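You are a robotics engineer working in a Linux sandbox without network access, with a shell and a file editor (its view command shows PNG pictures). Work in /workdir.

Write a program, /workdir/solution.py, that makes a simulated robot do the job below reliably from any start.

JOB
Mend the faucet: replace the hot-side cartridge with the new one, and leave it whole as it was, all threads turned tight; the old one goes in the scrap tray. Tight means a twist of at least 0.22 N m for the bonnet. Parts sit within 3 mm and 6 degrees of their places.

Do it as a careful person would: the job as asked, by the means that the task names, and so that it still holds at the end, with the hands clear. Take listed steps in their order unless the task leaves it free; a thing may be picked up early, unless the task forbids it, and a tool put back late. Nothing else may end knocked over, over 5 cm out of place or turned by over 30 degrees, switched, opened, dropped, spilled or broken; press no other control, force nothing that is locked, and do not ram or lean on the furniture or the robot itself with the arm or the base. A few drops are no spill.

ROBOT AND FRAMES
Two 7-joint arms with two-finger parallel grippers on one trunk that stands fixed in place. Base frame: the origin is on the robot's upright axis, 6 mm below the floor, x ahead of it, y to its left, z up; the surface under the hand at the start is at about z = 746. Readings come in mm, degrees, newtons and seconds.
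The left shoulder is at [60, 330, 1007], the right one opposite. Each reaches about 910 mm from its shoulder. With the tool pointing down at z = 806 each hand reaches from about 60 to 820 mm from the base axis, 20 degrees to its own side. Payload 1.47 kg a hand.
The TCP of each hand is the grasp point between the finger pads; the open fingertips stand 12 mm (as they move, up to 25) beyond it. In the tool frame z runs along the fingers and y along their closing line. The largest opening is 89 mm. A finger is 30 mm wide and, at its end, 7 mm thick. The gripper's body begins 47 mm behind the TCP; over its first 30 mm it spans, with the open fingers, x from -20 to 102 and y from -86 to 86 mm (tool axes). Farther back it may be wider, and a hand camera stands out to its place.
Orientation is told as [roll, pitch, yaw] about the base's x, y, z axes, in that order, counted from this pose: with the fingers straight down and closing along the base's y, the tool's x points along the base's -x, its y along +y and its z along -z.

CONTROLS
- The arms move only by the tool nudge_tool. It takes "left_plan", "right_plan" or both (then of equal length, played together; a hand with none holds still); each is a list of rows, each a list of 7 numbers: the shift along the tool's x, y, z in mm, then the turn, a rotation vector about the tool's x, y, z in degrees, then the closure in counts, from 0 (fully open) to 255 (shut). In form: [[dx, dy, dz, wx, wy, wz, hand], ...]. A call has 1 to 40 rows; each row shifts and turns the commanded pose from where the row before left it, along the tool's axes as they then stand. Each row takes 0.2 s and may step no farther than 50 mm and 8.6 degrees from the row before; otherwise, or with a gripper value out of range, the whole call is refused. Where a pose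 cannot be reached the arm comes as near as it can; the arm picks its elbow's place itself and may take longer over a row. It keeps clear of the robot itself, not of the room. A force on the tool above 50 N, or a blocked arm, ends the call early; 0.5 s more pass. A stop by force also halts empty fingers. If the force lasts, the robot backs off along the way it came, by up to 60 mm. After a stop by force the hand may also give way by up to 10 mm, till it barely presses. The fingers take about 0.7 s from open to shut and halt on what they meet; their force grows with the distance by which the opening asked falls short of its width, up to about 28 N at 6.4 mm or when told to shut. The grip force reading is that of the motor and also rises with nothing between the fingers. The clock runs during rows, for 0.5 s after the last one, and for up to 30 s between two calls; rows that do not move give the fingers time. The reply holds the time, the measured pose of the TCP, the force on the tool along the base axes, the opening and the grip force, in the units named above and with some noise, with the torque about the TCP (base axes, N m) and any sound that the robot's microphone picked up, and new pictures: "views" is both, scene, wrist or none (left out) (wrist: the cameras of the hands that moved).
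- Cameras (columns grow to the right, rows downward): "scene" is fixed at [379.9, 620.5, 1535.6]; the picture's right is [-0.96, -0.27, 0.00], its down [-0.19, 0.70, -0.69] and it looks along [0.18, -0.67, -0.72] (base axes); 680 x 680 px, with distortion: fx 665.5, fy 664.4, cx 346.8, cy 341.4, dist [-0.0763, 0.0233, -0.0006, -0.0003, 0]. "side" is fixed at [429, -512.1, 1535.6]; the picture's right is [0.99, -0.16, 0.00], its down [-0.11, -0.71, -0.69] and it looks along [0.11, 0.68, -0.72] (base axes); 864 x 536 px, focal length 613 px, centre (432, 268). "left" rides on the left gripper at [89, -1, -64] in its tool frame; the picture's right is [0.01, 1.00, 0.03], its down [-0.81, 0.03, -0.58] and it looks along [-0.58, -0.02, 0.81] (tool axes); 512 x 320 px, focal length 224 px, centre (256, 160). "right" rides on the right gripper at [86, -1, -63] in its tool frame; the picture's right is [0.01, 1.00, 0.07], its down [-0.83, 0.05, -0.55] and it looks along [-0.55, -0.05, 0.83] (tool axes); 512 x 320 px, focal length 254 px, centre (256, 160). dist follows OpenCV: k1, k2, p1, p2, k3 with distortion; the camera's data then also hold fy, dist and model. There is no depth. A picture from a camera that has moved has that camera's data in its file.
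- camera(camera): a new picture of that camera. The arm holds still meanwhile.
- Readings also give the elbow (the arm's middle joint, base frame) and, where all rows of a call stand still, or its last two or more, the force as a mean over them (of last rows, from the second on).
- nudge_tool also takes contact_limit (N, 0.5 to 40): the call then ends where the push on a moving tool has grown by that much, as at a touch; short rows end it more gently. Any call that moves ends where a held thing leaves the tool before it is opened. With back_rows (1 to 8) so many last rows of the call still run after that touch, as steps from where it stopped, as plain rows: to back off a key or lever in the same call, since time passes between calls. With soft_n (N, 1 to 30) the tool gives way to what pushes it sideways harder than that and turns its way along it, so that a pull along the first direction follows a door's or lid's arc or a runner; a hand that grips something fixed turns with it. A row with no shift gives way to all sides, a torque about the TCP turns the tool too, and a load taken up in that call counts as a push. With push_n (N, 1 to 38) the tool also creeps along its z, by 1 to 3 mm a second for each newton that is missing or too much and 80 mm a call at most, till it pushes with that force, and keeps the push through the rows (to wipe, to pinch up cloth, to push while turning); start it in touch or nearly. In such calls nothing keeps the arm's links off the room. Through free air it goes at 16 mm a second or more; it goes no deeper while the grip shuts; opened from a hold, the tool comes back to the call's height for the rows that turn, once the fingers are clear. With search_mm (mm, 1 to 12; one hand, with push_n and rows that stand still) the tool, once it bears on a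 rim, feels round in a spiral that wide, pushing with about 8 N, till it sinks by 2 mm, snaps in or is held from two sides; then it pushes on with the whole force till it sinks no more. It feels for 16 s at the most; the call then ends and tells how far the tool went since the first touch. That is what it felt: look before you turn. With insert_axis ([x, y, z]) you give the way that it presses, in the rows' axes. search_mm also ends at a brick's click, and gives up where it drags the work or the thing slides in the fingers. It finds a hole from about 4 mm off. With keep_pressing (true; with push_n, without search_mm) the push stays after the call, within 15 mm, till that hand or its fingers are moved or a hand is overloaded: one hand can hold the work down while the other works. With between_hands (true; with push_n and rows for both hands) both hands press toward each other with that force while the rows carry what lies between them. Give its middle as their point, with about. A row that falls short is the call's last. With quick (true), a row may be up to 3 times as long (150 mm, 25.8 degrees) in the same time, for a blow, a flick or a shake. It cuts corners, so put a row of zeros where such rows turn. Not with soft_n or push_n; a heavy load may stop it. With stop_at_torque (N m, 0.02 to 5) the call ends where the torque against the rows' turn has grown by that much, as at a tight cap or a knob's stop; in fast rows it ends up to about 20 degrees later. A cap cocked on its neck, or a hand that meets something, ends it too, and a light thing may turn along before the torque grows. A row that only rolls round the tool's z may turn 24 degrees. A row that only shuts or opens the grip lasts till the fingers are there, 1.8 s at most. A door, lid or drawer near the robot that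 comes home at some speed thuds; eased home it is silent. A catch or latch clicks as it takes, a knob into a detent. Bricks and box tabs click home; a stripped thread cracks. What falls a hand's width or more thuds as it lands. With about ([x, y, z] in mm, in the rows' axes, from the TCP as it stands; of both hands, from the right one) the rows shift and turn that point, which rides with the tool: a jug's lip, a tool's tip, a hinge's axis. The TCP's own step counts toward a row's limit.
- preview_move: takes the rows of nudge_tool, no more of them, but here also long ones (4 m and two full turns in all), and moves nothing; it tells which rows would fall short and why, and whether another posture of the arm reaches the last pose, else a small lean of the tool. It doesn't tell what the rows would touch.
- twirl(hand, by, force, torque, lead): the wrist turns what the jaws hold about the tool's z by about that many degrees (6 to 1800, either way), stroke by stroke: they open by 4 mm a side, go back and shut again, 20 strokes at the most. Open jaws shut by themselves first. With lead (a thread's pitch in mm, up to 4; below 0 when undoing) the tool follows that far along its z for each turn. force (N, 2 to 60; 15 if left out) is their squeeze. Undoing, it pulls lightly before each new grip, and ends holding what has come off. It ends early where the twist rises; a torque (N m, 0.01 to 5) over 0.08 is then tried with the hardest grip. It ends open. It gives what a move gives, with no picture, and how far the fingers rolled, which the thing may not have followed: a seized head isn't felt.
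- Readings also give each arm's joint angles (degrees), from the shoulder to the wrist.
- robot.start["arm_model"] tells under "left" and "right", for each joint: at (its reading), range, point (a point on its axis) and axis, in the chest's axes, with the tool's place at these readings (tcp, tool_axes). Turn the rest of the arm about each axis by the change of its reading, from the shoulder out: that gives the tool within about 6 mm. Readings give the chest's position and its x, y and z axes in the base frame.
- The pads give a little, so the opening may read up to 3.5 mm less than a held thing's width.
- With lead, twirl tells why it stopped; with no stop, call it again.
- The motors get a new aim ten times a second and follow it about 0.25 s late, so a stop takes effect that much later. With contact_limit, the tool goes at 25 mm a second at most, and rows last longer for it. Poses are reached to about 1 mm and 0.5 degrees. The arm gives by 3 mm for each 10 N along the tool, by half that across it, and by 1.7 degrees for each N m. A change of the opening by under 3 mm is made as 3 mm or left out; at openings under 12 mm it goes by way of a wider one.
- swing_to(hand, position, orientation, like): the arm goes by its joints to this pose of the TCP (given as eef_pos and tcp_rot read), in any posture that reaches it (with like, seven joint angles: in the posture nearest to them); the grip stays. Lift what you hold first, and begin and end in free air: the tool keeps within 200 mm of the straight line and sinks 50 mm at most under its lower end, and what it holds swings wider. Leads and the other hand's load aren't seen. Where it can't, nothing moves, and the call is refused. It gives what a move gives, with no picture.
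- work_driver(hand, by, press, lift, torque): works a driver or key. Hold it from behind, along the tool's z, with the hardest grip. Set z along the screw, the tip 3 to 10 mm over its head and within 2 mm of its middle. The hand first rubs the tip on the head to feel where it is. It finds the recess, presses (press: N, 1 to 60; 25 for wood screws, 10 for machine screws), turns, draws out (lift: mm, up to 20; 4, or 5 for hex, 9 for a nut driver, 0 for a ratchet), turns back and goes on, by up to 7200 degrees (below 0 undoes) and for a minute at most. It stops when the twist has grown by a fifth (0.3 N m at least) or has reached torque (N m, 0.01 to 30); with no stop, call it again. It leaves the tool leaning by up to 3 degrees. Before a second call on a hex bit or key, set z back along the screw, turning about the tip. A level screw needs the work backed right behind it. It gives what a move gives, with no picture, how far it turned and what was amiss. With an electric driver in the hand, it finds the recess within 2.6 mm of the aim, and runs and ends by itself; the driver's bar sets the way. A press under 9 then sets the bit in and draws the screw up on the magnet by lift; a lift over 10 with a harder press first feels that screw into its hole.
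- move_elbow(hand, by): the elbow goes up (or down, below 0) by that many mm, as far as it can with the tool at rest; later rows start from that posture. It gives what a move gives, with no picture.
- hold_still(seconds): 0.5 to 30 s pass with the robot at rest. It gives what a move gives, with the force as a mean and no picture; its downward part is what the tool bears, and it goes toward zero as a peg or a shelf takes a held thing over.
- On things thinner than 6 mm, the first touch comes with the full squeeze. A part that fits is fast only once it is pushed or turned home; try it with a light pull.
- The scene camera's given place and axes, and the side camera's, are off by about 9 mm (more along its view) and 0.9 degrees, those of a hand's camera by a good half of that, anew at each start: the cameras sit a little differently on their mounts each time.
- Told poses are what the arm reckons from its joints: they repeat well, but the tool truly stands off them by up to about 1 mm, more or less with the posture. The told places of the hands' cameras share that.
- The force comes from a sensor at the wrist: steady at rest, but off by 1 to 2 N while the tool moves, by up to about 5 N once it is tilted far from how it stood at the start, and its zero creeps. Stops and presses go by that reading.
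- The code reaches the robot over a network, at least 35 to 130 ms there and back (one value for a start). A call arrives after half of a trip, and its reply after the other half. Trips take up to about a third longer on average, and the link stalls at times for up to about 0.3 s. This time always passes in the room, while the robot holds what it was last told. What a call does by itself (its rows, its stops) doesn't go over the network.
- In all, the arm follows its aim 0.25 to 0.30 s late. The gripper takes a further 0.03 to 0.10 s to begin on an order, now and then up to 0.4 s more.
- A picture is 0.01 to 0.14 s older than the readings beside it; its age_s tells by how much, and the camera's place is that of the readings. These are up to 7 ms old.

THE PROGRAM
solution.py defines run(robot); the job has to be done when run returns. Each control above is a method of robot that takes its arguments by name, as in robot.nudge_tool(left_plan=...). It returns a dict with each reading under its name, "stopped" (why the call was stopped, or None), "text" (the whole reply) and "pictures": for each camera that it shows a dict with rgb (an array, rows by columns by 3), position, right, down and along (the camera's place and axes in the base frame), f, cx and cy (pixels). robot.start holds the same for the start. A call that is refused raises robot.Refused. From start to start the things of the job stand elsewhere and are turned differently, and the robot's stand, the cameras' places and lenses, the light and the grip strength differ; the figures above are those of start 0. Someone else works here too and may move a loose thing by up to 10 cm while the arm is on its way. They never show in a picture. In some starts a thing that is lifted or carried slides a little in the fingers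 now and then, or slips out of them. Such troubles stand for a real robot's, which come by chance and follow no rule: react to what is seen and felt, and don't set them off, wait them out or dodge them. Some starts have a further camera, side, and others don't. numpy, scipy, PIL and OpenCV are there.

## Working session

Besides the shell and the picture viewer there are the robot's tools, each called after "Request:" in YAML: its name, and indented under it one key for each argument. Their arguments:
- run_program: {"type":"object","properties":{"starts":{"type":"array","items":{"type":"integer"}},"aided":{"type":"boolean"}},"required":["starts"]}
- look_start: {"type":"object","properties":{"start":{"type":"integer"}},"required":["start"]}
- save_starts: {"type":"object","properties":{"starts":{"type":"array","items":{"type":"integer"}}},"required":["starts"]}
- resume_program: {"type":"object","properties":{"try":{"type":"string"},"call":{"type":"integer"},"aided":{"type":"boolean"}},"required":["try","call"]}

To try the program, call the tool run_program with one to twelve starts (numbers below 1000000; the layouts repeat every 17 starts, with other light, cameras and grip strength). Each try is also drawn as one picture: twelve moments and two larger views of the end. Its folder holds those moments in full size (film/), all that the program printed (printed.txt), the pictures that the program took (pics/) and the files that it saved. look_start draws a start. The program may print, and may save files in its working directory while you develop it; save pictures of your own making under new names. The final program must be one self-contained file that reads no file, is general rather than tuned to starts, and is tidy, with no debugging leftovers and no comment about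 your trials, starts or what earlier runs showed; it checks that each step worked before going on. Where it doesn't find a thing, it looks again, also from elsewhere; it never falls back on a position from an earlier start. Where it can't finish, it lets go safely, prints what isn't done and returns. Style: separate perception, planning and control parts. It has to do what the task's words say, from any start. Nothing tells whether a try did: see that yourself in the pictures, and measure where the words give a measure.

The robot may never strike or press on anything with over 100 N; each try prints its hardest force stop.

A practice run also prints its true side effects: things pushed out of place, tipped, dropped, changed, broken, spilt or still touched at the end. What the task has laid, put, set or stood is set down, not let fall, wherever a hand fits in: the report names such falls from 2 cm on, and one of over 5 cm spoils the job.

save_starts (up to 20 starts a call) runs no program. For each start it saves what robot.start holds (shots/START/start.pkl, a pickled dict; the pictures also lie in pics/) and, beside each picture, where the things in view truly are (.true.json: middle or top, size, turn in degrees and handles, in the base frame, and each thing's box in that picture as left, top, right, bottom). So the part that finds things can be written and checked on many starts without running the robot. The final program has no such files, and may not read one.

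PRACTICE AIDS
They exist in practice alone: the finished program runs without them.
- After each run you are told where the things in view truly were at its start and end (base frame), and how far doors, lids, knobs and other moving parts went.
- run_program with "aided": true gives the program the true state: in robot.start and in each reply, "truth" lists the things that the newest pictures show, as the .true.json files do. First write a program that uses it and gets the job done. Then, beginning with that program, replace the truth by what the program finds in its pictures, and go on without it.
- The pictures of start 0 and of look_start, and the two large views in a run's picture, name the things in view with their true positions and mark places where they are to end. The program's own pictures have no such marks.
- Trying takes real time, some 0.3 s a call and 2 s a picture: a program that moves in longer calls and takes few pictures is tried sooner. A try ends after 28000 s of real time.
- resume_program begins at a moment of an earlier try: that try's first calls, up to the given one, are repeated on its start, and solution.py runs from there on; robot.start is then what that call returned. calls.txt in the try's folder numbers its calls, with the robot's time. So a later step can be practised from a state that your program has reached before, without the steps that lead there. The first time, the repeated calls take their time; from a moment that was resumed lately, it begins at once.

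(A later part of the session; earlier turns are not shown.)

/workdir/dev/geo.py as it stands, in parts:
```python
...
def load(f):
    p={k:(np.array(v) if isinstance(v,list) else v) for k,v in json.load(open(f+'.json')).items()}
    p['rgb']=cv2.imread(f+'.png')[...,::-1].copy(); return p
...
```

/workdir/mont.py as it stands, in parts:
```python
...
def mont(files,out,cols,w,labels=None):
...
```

Request:
run_program:
  starts: [7,8,9,10,11,12,13,14,15,16,20,23]
  aided: true

```text
start 7: the program ran to its end; ended at 126 s after 81 calls; force stops 1, the hardest at 60 N; side effects: tap handle hot is still touched; picture: runs/011_start7/film.png
truly, at the start (base frame, mm): new cartridge middle [561.0, 191.0, 775.0], turned -82.0 degrees; bonnet middle [655.0, 90.0, 860.0], turned 16.0 degrees; hot cross handle middle [655.0, 90.0, 895.0], turned -94.0 degrees; bonnet middle [643.0, -104.0, 860.0], turned -94.0 degrees; cold cross handle middle [643.0, -104.0, 895.0], turned -94.0 degrees; scrap dish top [552.0, -251.0, 746.0], turned -99.0 degrees
truly, at the end (base frame, mm): new cartridge middle [561.0, 191.0, 775.0], turned -82.0 degrees; bonnet middle [655.0, 90.0, 860.0], turned 14.0 degrees; hot cross handle middle [657.0, 90.0, 910.0], turned -116.0 degrees; bonnet middle [643.0, -104.0, 860.0], turned -94.0 degrees; cold cross handle middle [643.0, -104.0, 895.0], turned -94.0 degrees; hot-side cartridge middle [656.0, 90.0, 864.0], turned -95.0 degrees; scrap dish top [552.0, -251.0, 746.0], turned -99.0 degrees; faucet leaflet middle [870.0, 5.0, 879.0], turned -82.0 degrees; scrap tray middle [552.0, -251.0, 754.0], turned -99.0 degrees; dark slat middle [523.0, -437.0, 749.0], turned -142.0 degrees

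start 8: the program ran to its end; ended at 128 s after 79 calls; force stops 0; side effects: tap handle hot is still touched; picture: runs/011_start8/film.png
truly, at the start (base frame, mm): new cartridge middle [587.0, 182.0, 768.0], turned -18.0 degrees; bonnet middle [686.0, 119.0, 852.0], turned 24.0 degrees; hot cross handle middle [686.0, 119.0, 885.0], turned -84.0 degrees; bonnet middle [707.0, -69.0, 851.0], turned -84.0 degrees; cold cross handle middle [707.0, -69.0, 885.0], turned -84.0 degrees; scrap dish top [623.0, -210.0, 741.0], turned -67.0 degrees; scrap tray middle [623.0, -210.0, 748.0], turned -67.0 degrees
truly, at the end (base frame, mm): new cartridge middle [587.0, 182.0, 768.0], turned -18.0 degrees; bonnet middle [686.0, 119.0, 852.0], turned 24.0 degrees; hot cross handle middle [686.0, 119.0, 885.0], turned -84.0 degrees; bonnet middle [707.0, -69.0, 851.0], turned -84.0 degrees; cold cross handle middle [707.0, -69.0, 885.0], turned -84.0 degrees; scrap dish top [623.0, -210.0, 741.0], turned -67.0 degrees; faucet leaflet middle [891.0, 131.0, 862.0], turned -78.0 degrees; scrap tray middle [623.0, -210.0, 748.0], turned -67.0 degrees

start 9: the program ran to its end; ended at 137 s after 72 calls; force stops 2, the hardest at 66 N; side effects: the hand isn't clear of tap worn; picture: runs/011_start9/film.png
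truly, at the start (base frame, mm): new cartridge middle [523.0, 566.0, 774.0], turned -171.0 degrees; bonnet middle [685.0, 360.0, 863.0], turned -94.0 degrees; hot cross handle middle [685.0, 360.0, 900.0], turned -94.0 degrees; bonnet middle [670.0, 155.0, 863.0], turned -94.0 degrees; cold cross handle middle [670.0, 155.0, 900.0], turned -94.0 degrees; scrap dish top [563.0, 236.0, 743.0], turned 96.0 degrees; dark slat middle [571.0, -410.0, 747.0], turned 176.0 degrees; dark slat middle [565.0, -365.0, 747.0], turned 176.0 degrees; slatted base middle [579.0, -567.0, 798.0], turned -94.0 degrees; dark slat middle [568.0, -319.0, 747.0], turned 176.0 degrees; dark slat middle [571.0, -273.0, 747.0], turned 176.0 degrees; acorn cap middle [684.0, -393.0, 749.0], turned 118.0 degrees; acorn cap middle [694.0, -332.0, 749.0], turned 134.0 degrees
truly, at the end (base frame, mm): new cartridge middle [523.0, 566.0, 774.0], turned -171.0 degrees; bonnet middle [685.0, 360.0, 863.0], turned -94.0 degrees; hot cross handle middle [557.0, 698.0, 754.0], turned 38.0 degrees; bonnet middle [670.0, 155.0, 863.0], turned -94.0 degrees; cold cross handle middle [670.0, 155.0, 900.0], turned -94.0 degrees; hot-side cartridge middle [684.0, 360.0, 868.0], turned -94.0 degrees; scrap dish top [563.0, 236.0, 743.0], turned 96.0 degrees; faucet leaflet middle [883.0, 302.0, 868.0], turned -85.0 degrees; scrap tray middle [563.0, 236.0, 750.0], turned 96.0 degrees

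start 10: the program ran to its end; ended at 115 s after 71 calls; force stops 2, the hardest at 63 N; side effects: tap handle hot is still touched; picture: runs/011_start10/film.png
truly, at the start (base frame, mm): new cartridge middle [572.0, -143.0, 776.0], turned -44.0 degrees; bonnet middle [688.0, 71.0, 868.0], turned -124.0 degrees; hot cross handle middle [688.0, 71.0, 904.0], turned -84.0 degrees; bonnet middle [710.0, -136.0, 867.0], turned -84.0 degrees; cold cross handle middle [710.0, -136.0, 904.0], turned -84.0 degrees; scrap dish top [610.0, -285.0, 745.0], turned -100.0 degrees; scrap tray middle [610.0, -285.0, 752.0], turned -100.0 degrees
truly, at the end (base frame, mm): new cartridge middle [572.0, -143.0, 776.0], turned -44.0 degrees; bonnet middle [688.0, 71.0, 868.0], turned -132.0 degrees; hot cross handle middle [690.0, 68.0, 909.0], turned -42.0 degrees; bonnet middle [710.0, -136.0, 867.0], turned -84.0 degrees; cold cross handle middle [710.0, -136.0, 904.0], turned -84.0 degrees; scrap dish top [610.0, -285.0, 745.0], turned -100.0 degrees; faucet leaflet middle [886.0, 60.0, 878.0], turned -80.0 degrees; scrap tray middle [610.0, -285.0, 752.0], turned -100.0 degrees

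start 11: the program ran to its end; ended at 129 s after 81 calls; force stops 1, the hardest at 68 N; side effects: tap worn is still touched; picture: runs/011_start11/film.png
truly, at the start (base frame, mm): new cartridge middle [528.0, 335.0, 777.0], turned 163.0 degrees; bonnet middle [647.0, 79.0, 864.0], turned -92.0 degrees; hot cross handle middle [647.0, 79.0, 900.0], turned -92.0 degrees; bonnet middle [642.0, -121.0, 864.0], turned -92.0 degrees; cold cross handle middle [642.0, -121.0, 900.0], turned -92.0 degrees; scrap dish top [546.0, -244.0, 748.0], turned -93.0 degrees; scrap tray middle [546.0, -244.0, 755.0], turned -93.0 degrees
truly, at the end (base frame, mm): new cartridge middle [528.0, 335.0, 777.0], turned 163.0 degrees; bonnet middle [647.0, 79.0, 864.0], turned -89.0 degrees; hot cross handle middle [502.0, 53.0, 760.0], turned -42.0 degrees; bonnet middle [642.0, -121.0, 864.0], turned -92.0 degrees; cold cross handle middle [642.0, -121.0, 900.0], turned -92.0 degrees; hot-side cartridge middle [647.0, 79.0, 868.0], turned -92.0 degrees; scrap dish top [546.0, -244.0, 748.0], turned -93.0 degrees; faucet leaflet middle [863.0, -126.0, 869.0], turned -95.0 degrees; scrap tray middle [546.0, -244.0, 755.0], turned -93.0 degrees

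start 12: the program ran to its end; ended at 124 s after 80 calls; force stops 0; side effects: tap worn is still touched; picture: runs/011_start12/film.png
truly, at the start (base frame, mm): new cartridge middle [733.0, -30.0, 769.0], turned 43.0 degrees; bonnet middle [671.0, 149.0, 862.0], turned -167.0 degrees; hot cross handle middle [671.0, 149.0, 898.0], turned -93.0 degrees; bonnet middle [661.0, -59.0, 861.0], turned -93.0 degrees; cold cross handle middle [661.0, -59.0, 898.0], turned -93.0 degrees; scrap dish top [526.0, -34.0, 738.0], turned 58.0 degrees; scrap tray middle [526.0, -34.0, 746.0], turned 58.0 degrees
truly, at the end (base frame, mm): new cartridge middle [733.0, -30.0, 769.0], turned 43.0 degrees; bonnet middle [671.0, 149.0, 862.0], turned -166.0 degrees; hot cross handle middle [713.0, 386.0, 749.0], turned 100.0 degrees; bonnet middle [661.0, -59.0, 861.0], turned -93.0 degrees; cold cross handle middle [661.0, -59.0, 898.0], turned -93.0 degrees; hot-side cartridge middle [670.0, 149.0, 865.0], turned -93.0 degrees; scrap dish top [526.0, -34.0, 738.0], turned 58.0 degrees; faucet leaflet middle [893.0, 77.0, 861.0], turned -89.0 degrees; scrap tray middle [526.0, -34.0, 746.0], turned 58.0 degrees; dark slat middle [553.0, -409.0, 741.0], turned -176.0 degrees

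start 13: the program ran to its end; ended at 128 s after 81 calls; force stops 0; side effects: tap handle hot is still touched; picture: runs/011_start13/film.png
truly, at the start (base frame, mm): new cartridge middle [587.0, 140.0, 774.0], turned 163.0 degrees; bonnet middle [701.0, 144.0, 863.0], turned -94.0 degrees; hot cross handle middle [701.0, 144.0, 899.0], turned -94.0 degrees; bonnet middle [686.0, -58.0, 863.0], turned -94.0 degrees; cold cross handle middle [686.0, -58.0, 899.0], turned -94.0 degrees; scrap dish top [580.0, -212.0, 744.0], turned -75.0 degrees; scrap tray middle [580.0, -212.0, 751.0], turned -75.0 degrees
truly, at the end (base frame, mm): new cartridge middle [587.0, 140.0, 774.0], turned 163.0 degrees; bonnet middle [701.0, 144.0, 863.0], turned -93.0 degrees; hot cross handle middle [701.0, 143.0, 950.0], turned -95.0 degrees; bonnet middle [686.0, -58.0, 863.0], turned -94.0 degrees; cold cross handle middle [686.0, -58.0, 899.0], turned -94.0 degrees; hot-side cartridge middle [701.0, 144.0, 867.0], turned -94.0 degrees; scrap dish top [580.0, -212.0, 744.0], turned -75.0 degrees; faucet leaflet middle [932.0, 138.0, 883.0], turned -96.0 degrees; scrap tray middle [580.0, -212.0, 751.0], turned -75.0 degrees

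start 14: the program ran to its end; ended at 134 s after 81 calls; force stops 1, the hardest at 74 N; side effects: tap worn is still touched; picture: runs/011_start14/film.png
truly, at the start (base frame, mm): new cartridge middle [719.0, 166.0, 771.0], turned 98.0 degrees; bonnet middle [678.0, 72.0, 861.0], turned -93.0 degrees; hot cross handle middle [678.0, 72.0, 897.0], turned -93.0 degrees; bonnet middle [667.0, -132.0, 861.0], turned -93.0 degrees; cold cross handle middle [667.0, -132.0, 897.0], turned -93.0 degrees; scrap dish top [580.0, -253.0, 741.0], turned -95.0 degrees; scrap tray middle [580.0, -253.0, 748.0], turned -95.0 degrees
truly, at the end (base frame, mm): new cartridge middle [719.0, 166.0, 771.0], turned 98.0 degrees; bonnet middle [678.0, 72.0, 861.0], turned -92.0 degrees; hot cross handle middle [543.0, 137.0, 751.0], turned 115.0 degrees; bonnet middle [667.0, -132.0, 861.0], turned -93.0 degrees; cold cross handle middle [667.0, -132.0, 897.0], turned -93.0 degrees; hot-side cartridge middle [678.0, 72.0, 865.0], turned -93.0 degrees; scrap dish top [580.0, -253.0, 741.0], turned -95.0 degrees; faucet leaflet middle [842.0, -112.0, 867.0], turned -89.0 degrees; scrap tray middle [580.0, -253.0, 748.0], turned -95.0 degrees

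start 15: the program ran to its end; ended at 122 s after 80 calls; force stops 0; side effects: none; picture: runs/011_start15/film.png
truly, at the start (base frame, mm): new cartridge middle [557.0, 317.0, 763.0], turned 91.0 degrees; bonnet middle [640.0, 112.0, 851.0], turned -62.0 degrees; hot cross handle middle [640.0, 112.0, 884.0], turned -86.0 degrees; bonnet middle [652.0, -84.0, 849.0], turned -86.0 degrees; cold cross handle middle [652.0, -84.0, 884.0], turned -86.0 degrees; scrap dish top [554.0, -241.0, 734.0], turned -67.0 degrees
truly, at the end (base frame, mm): new cartridge middle [557.0, 317.0, 763.0], turned 91.0 degrees; bonnet middle [640.0, 112.0, 851.0], turned -62.0 degrees; hot cross handle middle [521.0, -23.0, 744.0], turned 113.0 degrees; bonnet middle [652.0, -84.0, 849.0], turned -86.0 degrees; cold cross handle middle [652.0, -84.0, 884.0], turned -86.0 degrees; hot-side cartridge middle [640.0, 113.0, 853.0], turned -86.0 degrees; scrap dish top [554.0, -241.0, 734.0], turned -67.0 degrees; faucet leaflet middle [803.0, 80.0, 854.0], turned -86.0 degrees; scrap tray middle [554.0, -241.0, 741.0], turned -67.0 degrees

start 16: the program ran to its end; ended at 64 s after 38 calls; force stops 0; side effects: the hand isn't clear of tap worn; picture: runs/011_start16/film.png
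truly, at the start (base frame, mm): new cartridge middle [490.0, 42.0, 768.0], turned 68.0 degrees; bonnet middle [660.0, 184.0, 865.0], turned 148.0 degrees; hot cross handle middle [660.0, 184.0, 902.0], turned -93.0 degrees; bonnet middle [649.0, -33.0, 863.0], turned -93.0 degrees; cold cross handle middle [649.0, -33.0, 902.0], turned -93.0 degrees; scrap dish top [530.0, -153.0, 736.0], turned -91.0 degrees; scrap tray middle [530.0, -153.0, 744.0], turned -91.0 degrees
truly, at the end (base frame, mm): new cartridge middle [490.0, 42.0, 768.0], turned 68.0 degrees; bonnet middle [660.0, 184.0, 865.0], turned 148.0 degrees; hot cross handle middle [444.0, 340.0, 750.0], turned -49.0 degrees; bonnet middle [649.0, -33.0, 863.0], turned -93.0 degrees; cold cross handle middle [649.0, -33.0, 902.0], turned -93.0 degrees; hot-side cartridge middle [659.0, 184.0, 868.0], turned -93.0 degrees; scrap dish top [530.0, -153.0, 736.0], turned -91.0 degrees; faucet leaflet middle [870.0, 106.0, 862.0], turned -83.0 degrees; scrap tray middle [530.0, -153.0, 744.0], turned -91.0 degrees

start 20: the program ran to its end; ended at 124 s after 79 calls; force stops 0; side effects: tap handle hot is still touched; picture: runs/011_start20/film.png
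truly, at the start (base frame, mm): new cartridge middle [520.0, 213.0, 767.0], turned -90.0 degrees; bonnet middle [634.0, 159.0, 858.0], turned -13.0 degrees; hot cross handle middle [634.0, 159.0, 894.0], turned -90.0 degrees; bonnet middle [633.0, -47.0, 857.0], turned -90.0 degrees; cold cross handle middle [633.0, -47.0, 894.0], turned -90.0 degrees; scrap dish top [551.0, -177.0, 736.0], turned -76.0 degrees
truly, at the end (base frame, mm): new cartridge middle [520.0, 213.0, 767.0], turned -90.0 degrees; bonnet middle [634.0, 159.0, 858.0], turned -13.0 degrees; hot cross handle middle [634.0, 159.0, 894.0], turned -86.0 degrees; bonnet middle [633.0, -47.0, 857.0], turned -90.0 degrees; cold cross handle middle [633.0, -47.0, 894.0], turned -90.0 degrees; scrap dish top [551.0, -177.0, 736.0], turned -76.0 degrees; faucet leaflet middle [822.0, 148.0, 858.0], turned -87.0 degrees; scrap tray middle [551.0, -177.0, 743.0], turned -76.0 degrees; dark slat middle [548.0, -374.0, 739.0], turned -171.0 degrees

start 23: the program ran to its end; ended at 152 s after 73 calls; force stops 2, the hardest at 91 N; side effects: tap handle hot on the floor; the hand isn't clear of tap worn; picture: runs/011_start23/film.png
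truly, at the start (base frame, mm): new cartridge middle [613.0, 298.0, 776.0], turned 53.0 degrees; bonnet middle [677.0, 47.0, 871.0], turned 77.0 degrees; hot cross handle middle [677.0, 47.0, 908.0], turned -96.0 degrees; bonnet middle [654.0, -165.0, 870.0], turned -96.0 degrees; cold cross handle middle [654.0, -165.0, 908.0], turned -96.0 degrees; scrap dish top [528.0, -118.0, 745.0], turned -105.0 degrees; dark slat middle [495.0, -726.0, 748.0], turned 176.0 degrees; dark slat middle [527.0, -677.0, 748.0], turned 174.0 degrees; dark slat middle [532.0, -631.0, 748.0], turned 174.0 degrees; dark slat middle [537.0, -586.0, 748.0], turned 174.0 degrees; slatted base middle [534.0, -880.0, 799.0], turned -96.0 degrees; acorn cap middle [648.0, -713.0, 751.0], turned 115.0 degrees; acorn cap middle [629.0, -555.0, 751.0], turned 39.0 degrees; dark slat middle [587.0, -496.0, 748.0], turned -153.0 degrees; acorn cap middle [716.0, -662.0, 751.0], turned 96.0 degrees
truly, at the end (base frame, mm): new cartridge middle [613.0, 298.0, 776.0], turned 53.0 degrees; bonnet middle [677.0, 47.0, 871.0], turned 79.0 degrees; hot cross handle middle [-904.0, 582.0, 15.0], turned 1.0 degrees; bonnet middle [654.0, -165.0, 870.0], turned -96.0 degrees; cold cross handle middle [654.0, -165.0, 908.0], turned -96.0 degrees; hot-side cartridge middle [676.0, 47.0, 874.0], turned -81.0 degrees; scrap dish top [528.0, -118.0, 745.0], turned -105.0 degrees; faucet leaflet middle [867.0, -38.0, 879.0], turned -101.0 degrees; scrap tray middle [528.0, -118.0, 751.0], turned -105.0 degrees
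```

```bash
cd /workdir && for s in 7 8 9 10 11 12 13 14 15 16 20 23; do echo "== $s"; grep "^    h" runs/011_start$s/log.txt | head -6 | sed 's/ new .*//; s/\.0//g; s/    h //; s/inhand//' | tr '\n' '|' | tr -s ' '; echo; done; grep -v "^    h" runs/011_start8/log.txt | grep -E "^(over|on|touch|press|end)" | sed 's/\.0\([],]\)/\1/g' | tr -s ' '| cut -c1-250 | head -14
```

```text
== 7
off [656, 90, 929] -94 1 [-0.3 -0.5 5.3]|low [456, 250, 782] -93 0 [-0.6 -0.8 10.3]|parked [456, 249, 756] -93 0 [ 1.1 -1.3 67. ]|gripped [456, 249, 756] -93 0 [ 0.5 -0.7 9. ]|over [655, 90, 919] -93 0 [ 0.1 -0.4 9.3]|on [655, 90, 896] -93 0 [ 0.2 -0.1 8.7]|
== 8
off [686, 119, 920] -84 1 [-0.3 0.2 5.1]|low [485, 280, 782] -84 1 [-0.5 0.6 5.2]|parked [486, 280, 750] -84 0 [-0.5 -0.2 67.1]|gripped [486, 280, 750] -84 0 [ 0. -0.1 9.7]|over [686, 118, 908] -84 0 [ 0.8 -0. 10.5]|on [686, 119, 886] -84 0 [ 0.2 -0.2 10. ]|
== 9
off [685, 360, 934] -94 1 [-0.4 -0.1 6.6]|low [555, 431, 779] -94 0 [-0.3 -0.1 10.7]|parked [555, 431, 754] -94 0 [-1.3 0.4 64.4]|gripped [555, 431, 754] -94 0 [-0.7 0.1 10.4]|over [684, 360, 924] -94 0 [-0.4 0.7 10.6]|on [684, 360, 904] -94 0 [-0.2 0.9 10.4]|
== 10
off [688, 71, 938] -84 0 [-0.2 -0.2 6.6]|low [628, 231, 784] -84 0 [-1. -0. 7.3]|parked [629, 231, 755] -84 0 [ 0.3 -2.3 65.6]|gripped [628, 231, 755] -84 0 [ 0.1 -0.3 7. ]|over [688, 71, 932] -84 0 [ 0.6 -1.1 6.3]|on [688, 71, 914] -84 0 [ 0.6 -1. 7. ]|
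== 11
off [647, 78, 935] -92 0 [ 0.6 -0.3 5.6]|low [518, 147, 788] -92 0 [ 1.7 -0.3 5.8]|parked [518, 147, 757] -92 0 [ 2.6 -1.7 65.3]|gripped [518, 148, 757] -91 0 [-0.3 -0.2 8.5]|over [646, 80, 924] -91 0 [-0.4 0.4 8.3]|on [647, 79, 911] -91 0 [ 0.3 -0.1 8.5]|
== 12
off [671, 149, 933] -93 0 [0.6 0.6 6.4]|low [612, 310, 779] -93 0 [ 0.4 -0. 6.5]|parked [611, 310, 749] -93 0 [-0.7 0.6 65.9]|gripped [611, 310, 749] -93 0 [-0.4 0.5 6.4]|over [671, 148, 925] -93 0 [0.2 0.7 6.3]|on [672, 148, 910] -93 0 [ 0.2 -0.1 7.2]|
== 13
off [702, 144, 934] -94 1 [ 0.5 -0.7 6.8]|low [642, 304, 785] -94 1 [ 0.5 -0.5 6.9]|parked [642, 304, 754] -94 0 [-0.2 -0.9 67.2]|gripped [642, 304, 754] -94 0 [-0.1 -0.4 7.8]|over [700, 143, 925] -94 0 [0.4 0.1 7.7]|on [701, 144, 909] -94 0 [-0.1 -0.8 8.3]|
== 14
off [677, 72, 931] -93 1 [0.6 0.8 6.9]|low [548, 143, 780] -93 1 [-0.1 0.3 6.8]|parked [548, 142, 751] -93 0 [ 0.4 -0.9 65.9]|gripped [547, 142, 751] -93 0 [-0.1 0.3 8.2]|over [677, 72, 923] -93 0 [-0.1 0.2 7.7]|on [677, 72, 908] -93 0 [0.3 0.6 7.7]|
== 15
off [640, 112, 920] -86 0 [-0. -0.1 5.4]|low [511, 182, 776] -86 0 [-0.2 -0.4 5.8]|parked [510, 182, 744] -86 0 [ 0.4 -0.9 66.2]|gripped [510, 182, 744] -87 0 [ 0.5 -0.6 8.1]|over [640, 111, 909] -87 0 [ 0.8 -0.2 8.4]|on [640, 112, 887] -86 0 [0.9 0.1 7.9]|
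== 16
off [659, 185, 937] -93 0 [-1.2 0.6 6.9]|low [600, 345, 776] -93 0 [-0.6 0.2 6.9]|parked [600, 345, 747] -93 0 [ 0. -0.2 64.9]|gripped [600, 345, 747] -93 0 [0. 0.3 6.9]|over [444, 340, 750] -49 40 [-144.9 223. 187. ]|
== 20
off [634, 160, 928] -90 1 [-0.8 0. 6.7]|low [433, 319, 776] -90 1 [0.3 0.8 7.3]|parked [433, 319, 747] -90 0 [ 0.8 1.7 66.9]|gripped [433, 319, 747] -90 0 [0.8 0.9 7.8]|over [635, 160, 916] -90 0 [ 0. 0.2 13. ]|on [635, 160, 908] -90 0 [-0.1 0.3 14.1]|
== 23
off [677, 46, 943] -96 0 [1.5 0.1 6.5]|low [547, 117, 785] -96 0 [ 0.5 -0.8 5.7]|parked [547, 116, 755] -96 0 [ 1.5 -0.8 65.9]|gripped [547, 116, 755] -96 0 [ 0.6 -0.2 6.6]|over [676, 47, 936] -96 0 [0.9 0.2 6.1]|on [677, 47, 920] -96 0 [ 0.4 -0.2 6.3]|
over 60.4 [685.9 118.8 918.5] err [-0.1 -0.2 0.5] F [ 0.1 0.1 -0.5] M [-0.01 0.01 0. ] w 53.5 [] [([686, 118, 908], -84, 0)]
on 63.4 [685.8 119.2 896. ] err [-0.2 0.2 9. ] F [0.3 0.6 1. ] M [-0.03 0.02 0. ] w 53.5 ['stopped in row 11 (left hand): the force on the tool changed by as much as '] [([686, 119, 886], -84, 0), ([686, 119, 855], -84, 0)]
touch 69.3 [686.5 118.1 923.5] err [ 0.5 -0.9 8.5] F [-0.2 0.1 1. ] M [-0.05 0.01 -0.01] w 0.0 ['stopped in row 6 (left hand): the force on the tool changed by as much as w'] [([686, 119, 886], -84, 0)]
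press12 71.5 [686.9 118.2 923.4] err [ 0.4 0.1 -0.1] F [-4.5 1.2 12.1] M [0.03 0.12 0. ] w 0.0 [] [([687, 119, 886], -84, 0)]
press20 73.8 [687. 118.3 923.3] err [ 0.1 0.1 -0.1] F [-6.7 1.4 19.6] M [0.08 0.2 0. ] w 0.0 [] [([687, 119, 886], -84, 0)]
press28 76.0 [686.8 118.8 922.2] err [-0.2 0.5 -1.1] F [-10.1 2.1 27.6] M [0.12 0.3 0.02] w 0.0 ['heard: snap'] [([686, 119, 885], -84, 1)]
end 76.9 [686.6 118.7 922.3] err [ 0.6 -0.3 -12.7] F [-1.5 1.1 11.3] M [0.02 0.05 0.1 ] w 0.0 [] [([686, 119, 885], -84, 0)]
over 111.8 [684.5 118.7 917.3] err [-1.5 -0.3 -0.7] F [-0.1 0.3 -0.5] M [-0.05 -0.02 0. ] w 53.5 [] [([685, 118, 908], -83, 0)]
on 114.3 [685.7 119.6 896.7] err [-0.3 0.6 9.7] F [ 1.8 2.3 -0.6] M [-0.04 -0.06 -0.01] w 53.5 ['stopped in row 9 (left hand): the force on the tool changed by as much as w'] [([686, 119, 887], -83, 0), ([685, 119, 855], -84, 0)]
touch 120.1 [685.2 118. 923.7] err [-0.8 -1. 8.7] F [-0.3 0.3 1. ] M [-0.03 -0.01 -0.01] w 0.0 ['stopped in row 6 (left hand): the force on the tool changed by as much as w'] [([686, 119, 886], -84, 0)]
press12 122.4 [685.3 118.1 923.5] err [ 0.1 0.1 -0.2] F [-2.4 0.2 11.8] M [0.02 0.07 0. ] w 0.0 [] [([686, 119, 886], -84, 0)]
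press20 124.6 [685.7 118.1 923.4] err [ 0.4 0. -0.1] F [-5.5 1.2 19.7] M [0.04 0.16 0. ] w 0.0 [] [([687, 119, 886], -84, 0)]
press28 126.9 [685.6 118.4 922.4] err [-0.1 0.3 -1. ] F [-10.2 2.4 28.7] M [0.1 0.3 0.03] w 0.0 ['heard: snap'] [([686, 119, 885], -84, 0)]
end 127.7 [686. 118.4 922.4] err [ 0. -0.6 -12.6] F [-3.9 1.2 12. ] M [0.01 0.09 0.03] w 0.0 [] [([686, 119, 885], -84, 0)]
```

```bash
cd /workdir && tail -7 runs/011_start16/log.txt | sed 's/\.0\([],]\)/\1/g' | tr -s ' '| cut -c1-250; for s in 7 8 9 10 11 12 13 14 15 20 23; do echo "== $s"; grep "^    h" runs/011_start$s/log.txt | tail -n +7 | sed 's/ new .*//; s/\.0//g; s/    h //; s/ \[[^]]*\].*inhand//' | tr '\n' '|' | tr -s ' '; done; cat runs/0{08,11}*/{log,printed}.txt 2>/dev/null| grep -o " new .*" | uniq | wc -l
cat > /tmp/a.py <<'E'
import sys; sys.path[:0]=['/workdir','/workdir/dev']
from geo import *; import mont
T=[]
for s in (16,12,9,7):
    rec=pickle.load(open(f'runs/011_start{s}/rec.pkl','rb'))
    T+=[rec[i]['pic']['rgb'][...,::-1].copy() for i in (0,1,3)]
mont.mont(T,'my/m.png',3,512)
E
python3 /tmp/a.py
```

```text
set 47.2 [599.8 344. 753.9] err [-0.2 0. 11.4] F [-0.7 0. 0.3] M [ 0.02 -0.05 0.01] w 61.6 ['stopped in row 12 (left hand): the force on the tool changed by as much as '] [([600, 345, 747], -93, 0)]
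 h parked [600, 345, 747] -93.0 0 inhand [ 0. -0.2 64.9] new [490, 42, 768] tray [530, -153, 736]
grip 59.2 [600.3 345. 753.9] err [0.3 0. 0. ] F [-0.2 -0.2 -0.2] M [ 0.02 -0.05 0. ] w 61.6 [] [([600, 345, 747], -93, 0)]
 h gripped [600, 345, 747] -93.0 0 inhand [0. 0.3 6.9] new [490, 42, 768] tray [530, -153, 736]
 61.2 [600.6 344.3 943. ] err [ 0.6 0.3 -4. ] F [-0.2 0.3 0.1] M [-0.05 -0.05 0.01] w 0.0 ['stopped in row 6 (left hand): the held thing left the tool; the commanded p'] [([442, 342, 750], -50, 45)]
over 64.1 [659.7 184. 936.6] err [-0.3 0. -0.4] F [-0.6 0. -0.1] M [ 0.01 -0.1 0.01] w 0.0 [] [([444, 340, 750], -49, 40)]
 h over [444, 340, 750] -49.0 40 inhand [-144.9 223. 187. ] new [490, 42, 768] tray [530, -153, 736]
== 7
off [ 0.1 1. -28.8]|low [ 0.7 1.3 -28.7]|parked [-14.2 -64.7 67.1]|gripped [-0.6 0.2 8.6]|over [-0.3 -0.1 7.7]|on [-0.5 0.1 8.1]|== 8
off [ -0.6 0.6 -26.5]|low [ -0.8 0.2 -25.9]|parked [ 0.1 -8.3 67. ]|gripped [ 0.4 -0.4 9.1]|over [ 0.8 -0.4 9.3]|on [ 0.6 -0.2 9.7]|== 9
off [ 0.9 -0.3 -27.7]|low [-10.1 0.4 8.1]|parked [-267.3 14.4 66.3]|gripped [ 1.2 -2.9 161.3]|over [-327. 149.7 182.2]|== 10
off [ -0.8 -0.1 -27.2]|low [ 1.1 -0.7 -27.4]|parked [164.5 -44.3 -88.4]|gripped [ 49.7 -7.1 -43.5]|over [23.8 0.8 35.7]|== 11
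off [ 0.6 5.1 -26.9]|low [ 0.9 1.9 -27.6]|parked [10.7 49.7 62.7]|gripped [ 6.3 -0.3 6.3]|over [ 6.4 -0.1 5.6]|on [ 6.4 -0.5 5.7]|== 12
off [ 0.9 -4.9 -22.5]|low [ 1.1 -5. -22.5]|parked [-12.3 -14.1 63.8]|gripped [-10.8 -0.7 2.7]|over [-10.4 0.4 2.5]|on [-10.3 0. -1.9]|== 13
off [ 1.5 -1.4 -28. ]|low [ 0.2 -1.6 -27.4]|parked [ 0.9 -22.4 -24.1]|gripped [ 1.2 -0.9 -28.2]|over [ 0.6 -1.4 -28.1]|on [ 0.7 -1.9 -28.5]|== 14
off [ 2.4 0.7 -28.1]|low [ 1.3 2.2 -27.5]|parked [ 1.6 21.2 -23.7]|gripped [ 1.8 -0.2 -27.8]|over [ 2. 0.4 -27.6]|on [ 1.5 0.6 -28.5]|== 15
off [ -2. -5.3 -19.6]|low [ -1.4 -5.8 -19.7]|parked [ 9.5 -8.1 64.8]|gripped [ 3.5 -3.3 6.6]|over [ 2.9 -3.7 6.6]|on [11.2 0.3 8. ]|== 20
off [ -1.9 -3.4 -24.7]|low [ -0.1 0.7 -28.1]|parked [-2.9 -8.8 66.3]|gripped [-0.5 0.8 6.9]|over [-0.8 0.3 6.8]|on [-0.8 -0.3 6.8]|== 23
off [ 1.1 -0.3 -28.3]|low [ 2. 4.2 -24.7]|parked [-300.2 1483.6 817.4]|gripped [ 231.4 -1395.6 883.9]|over [-394.4 1619.5 926.2]|18
```

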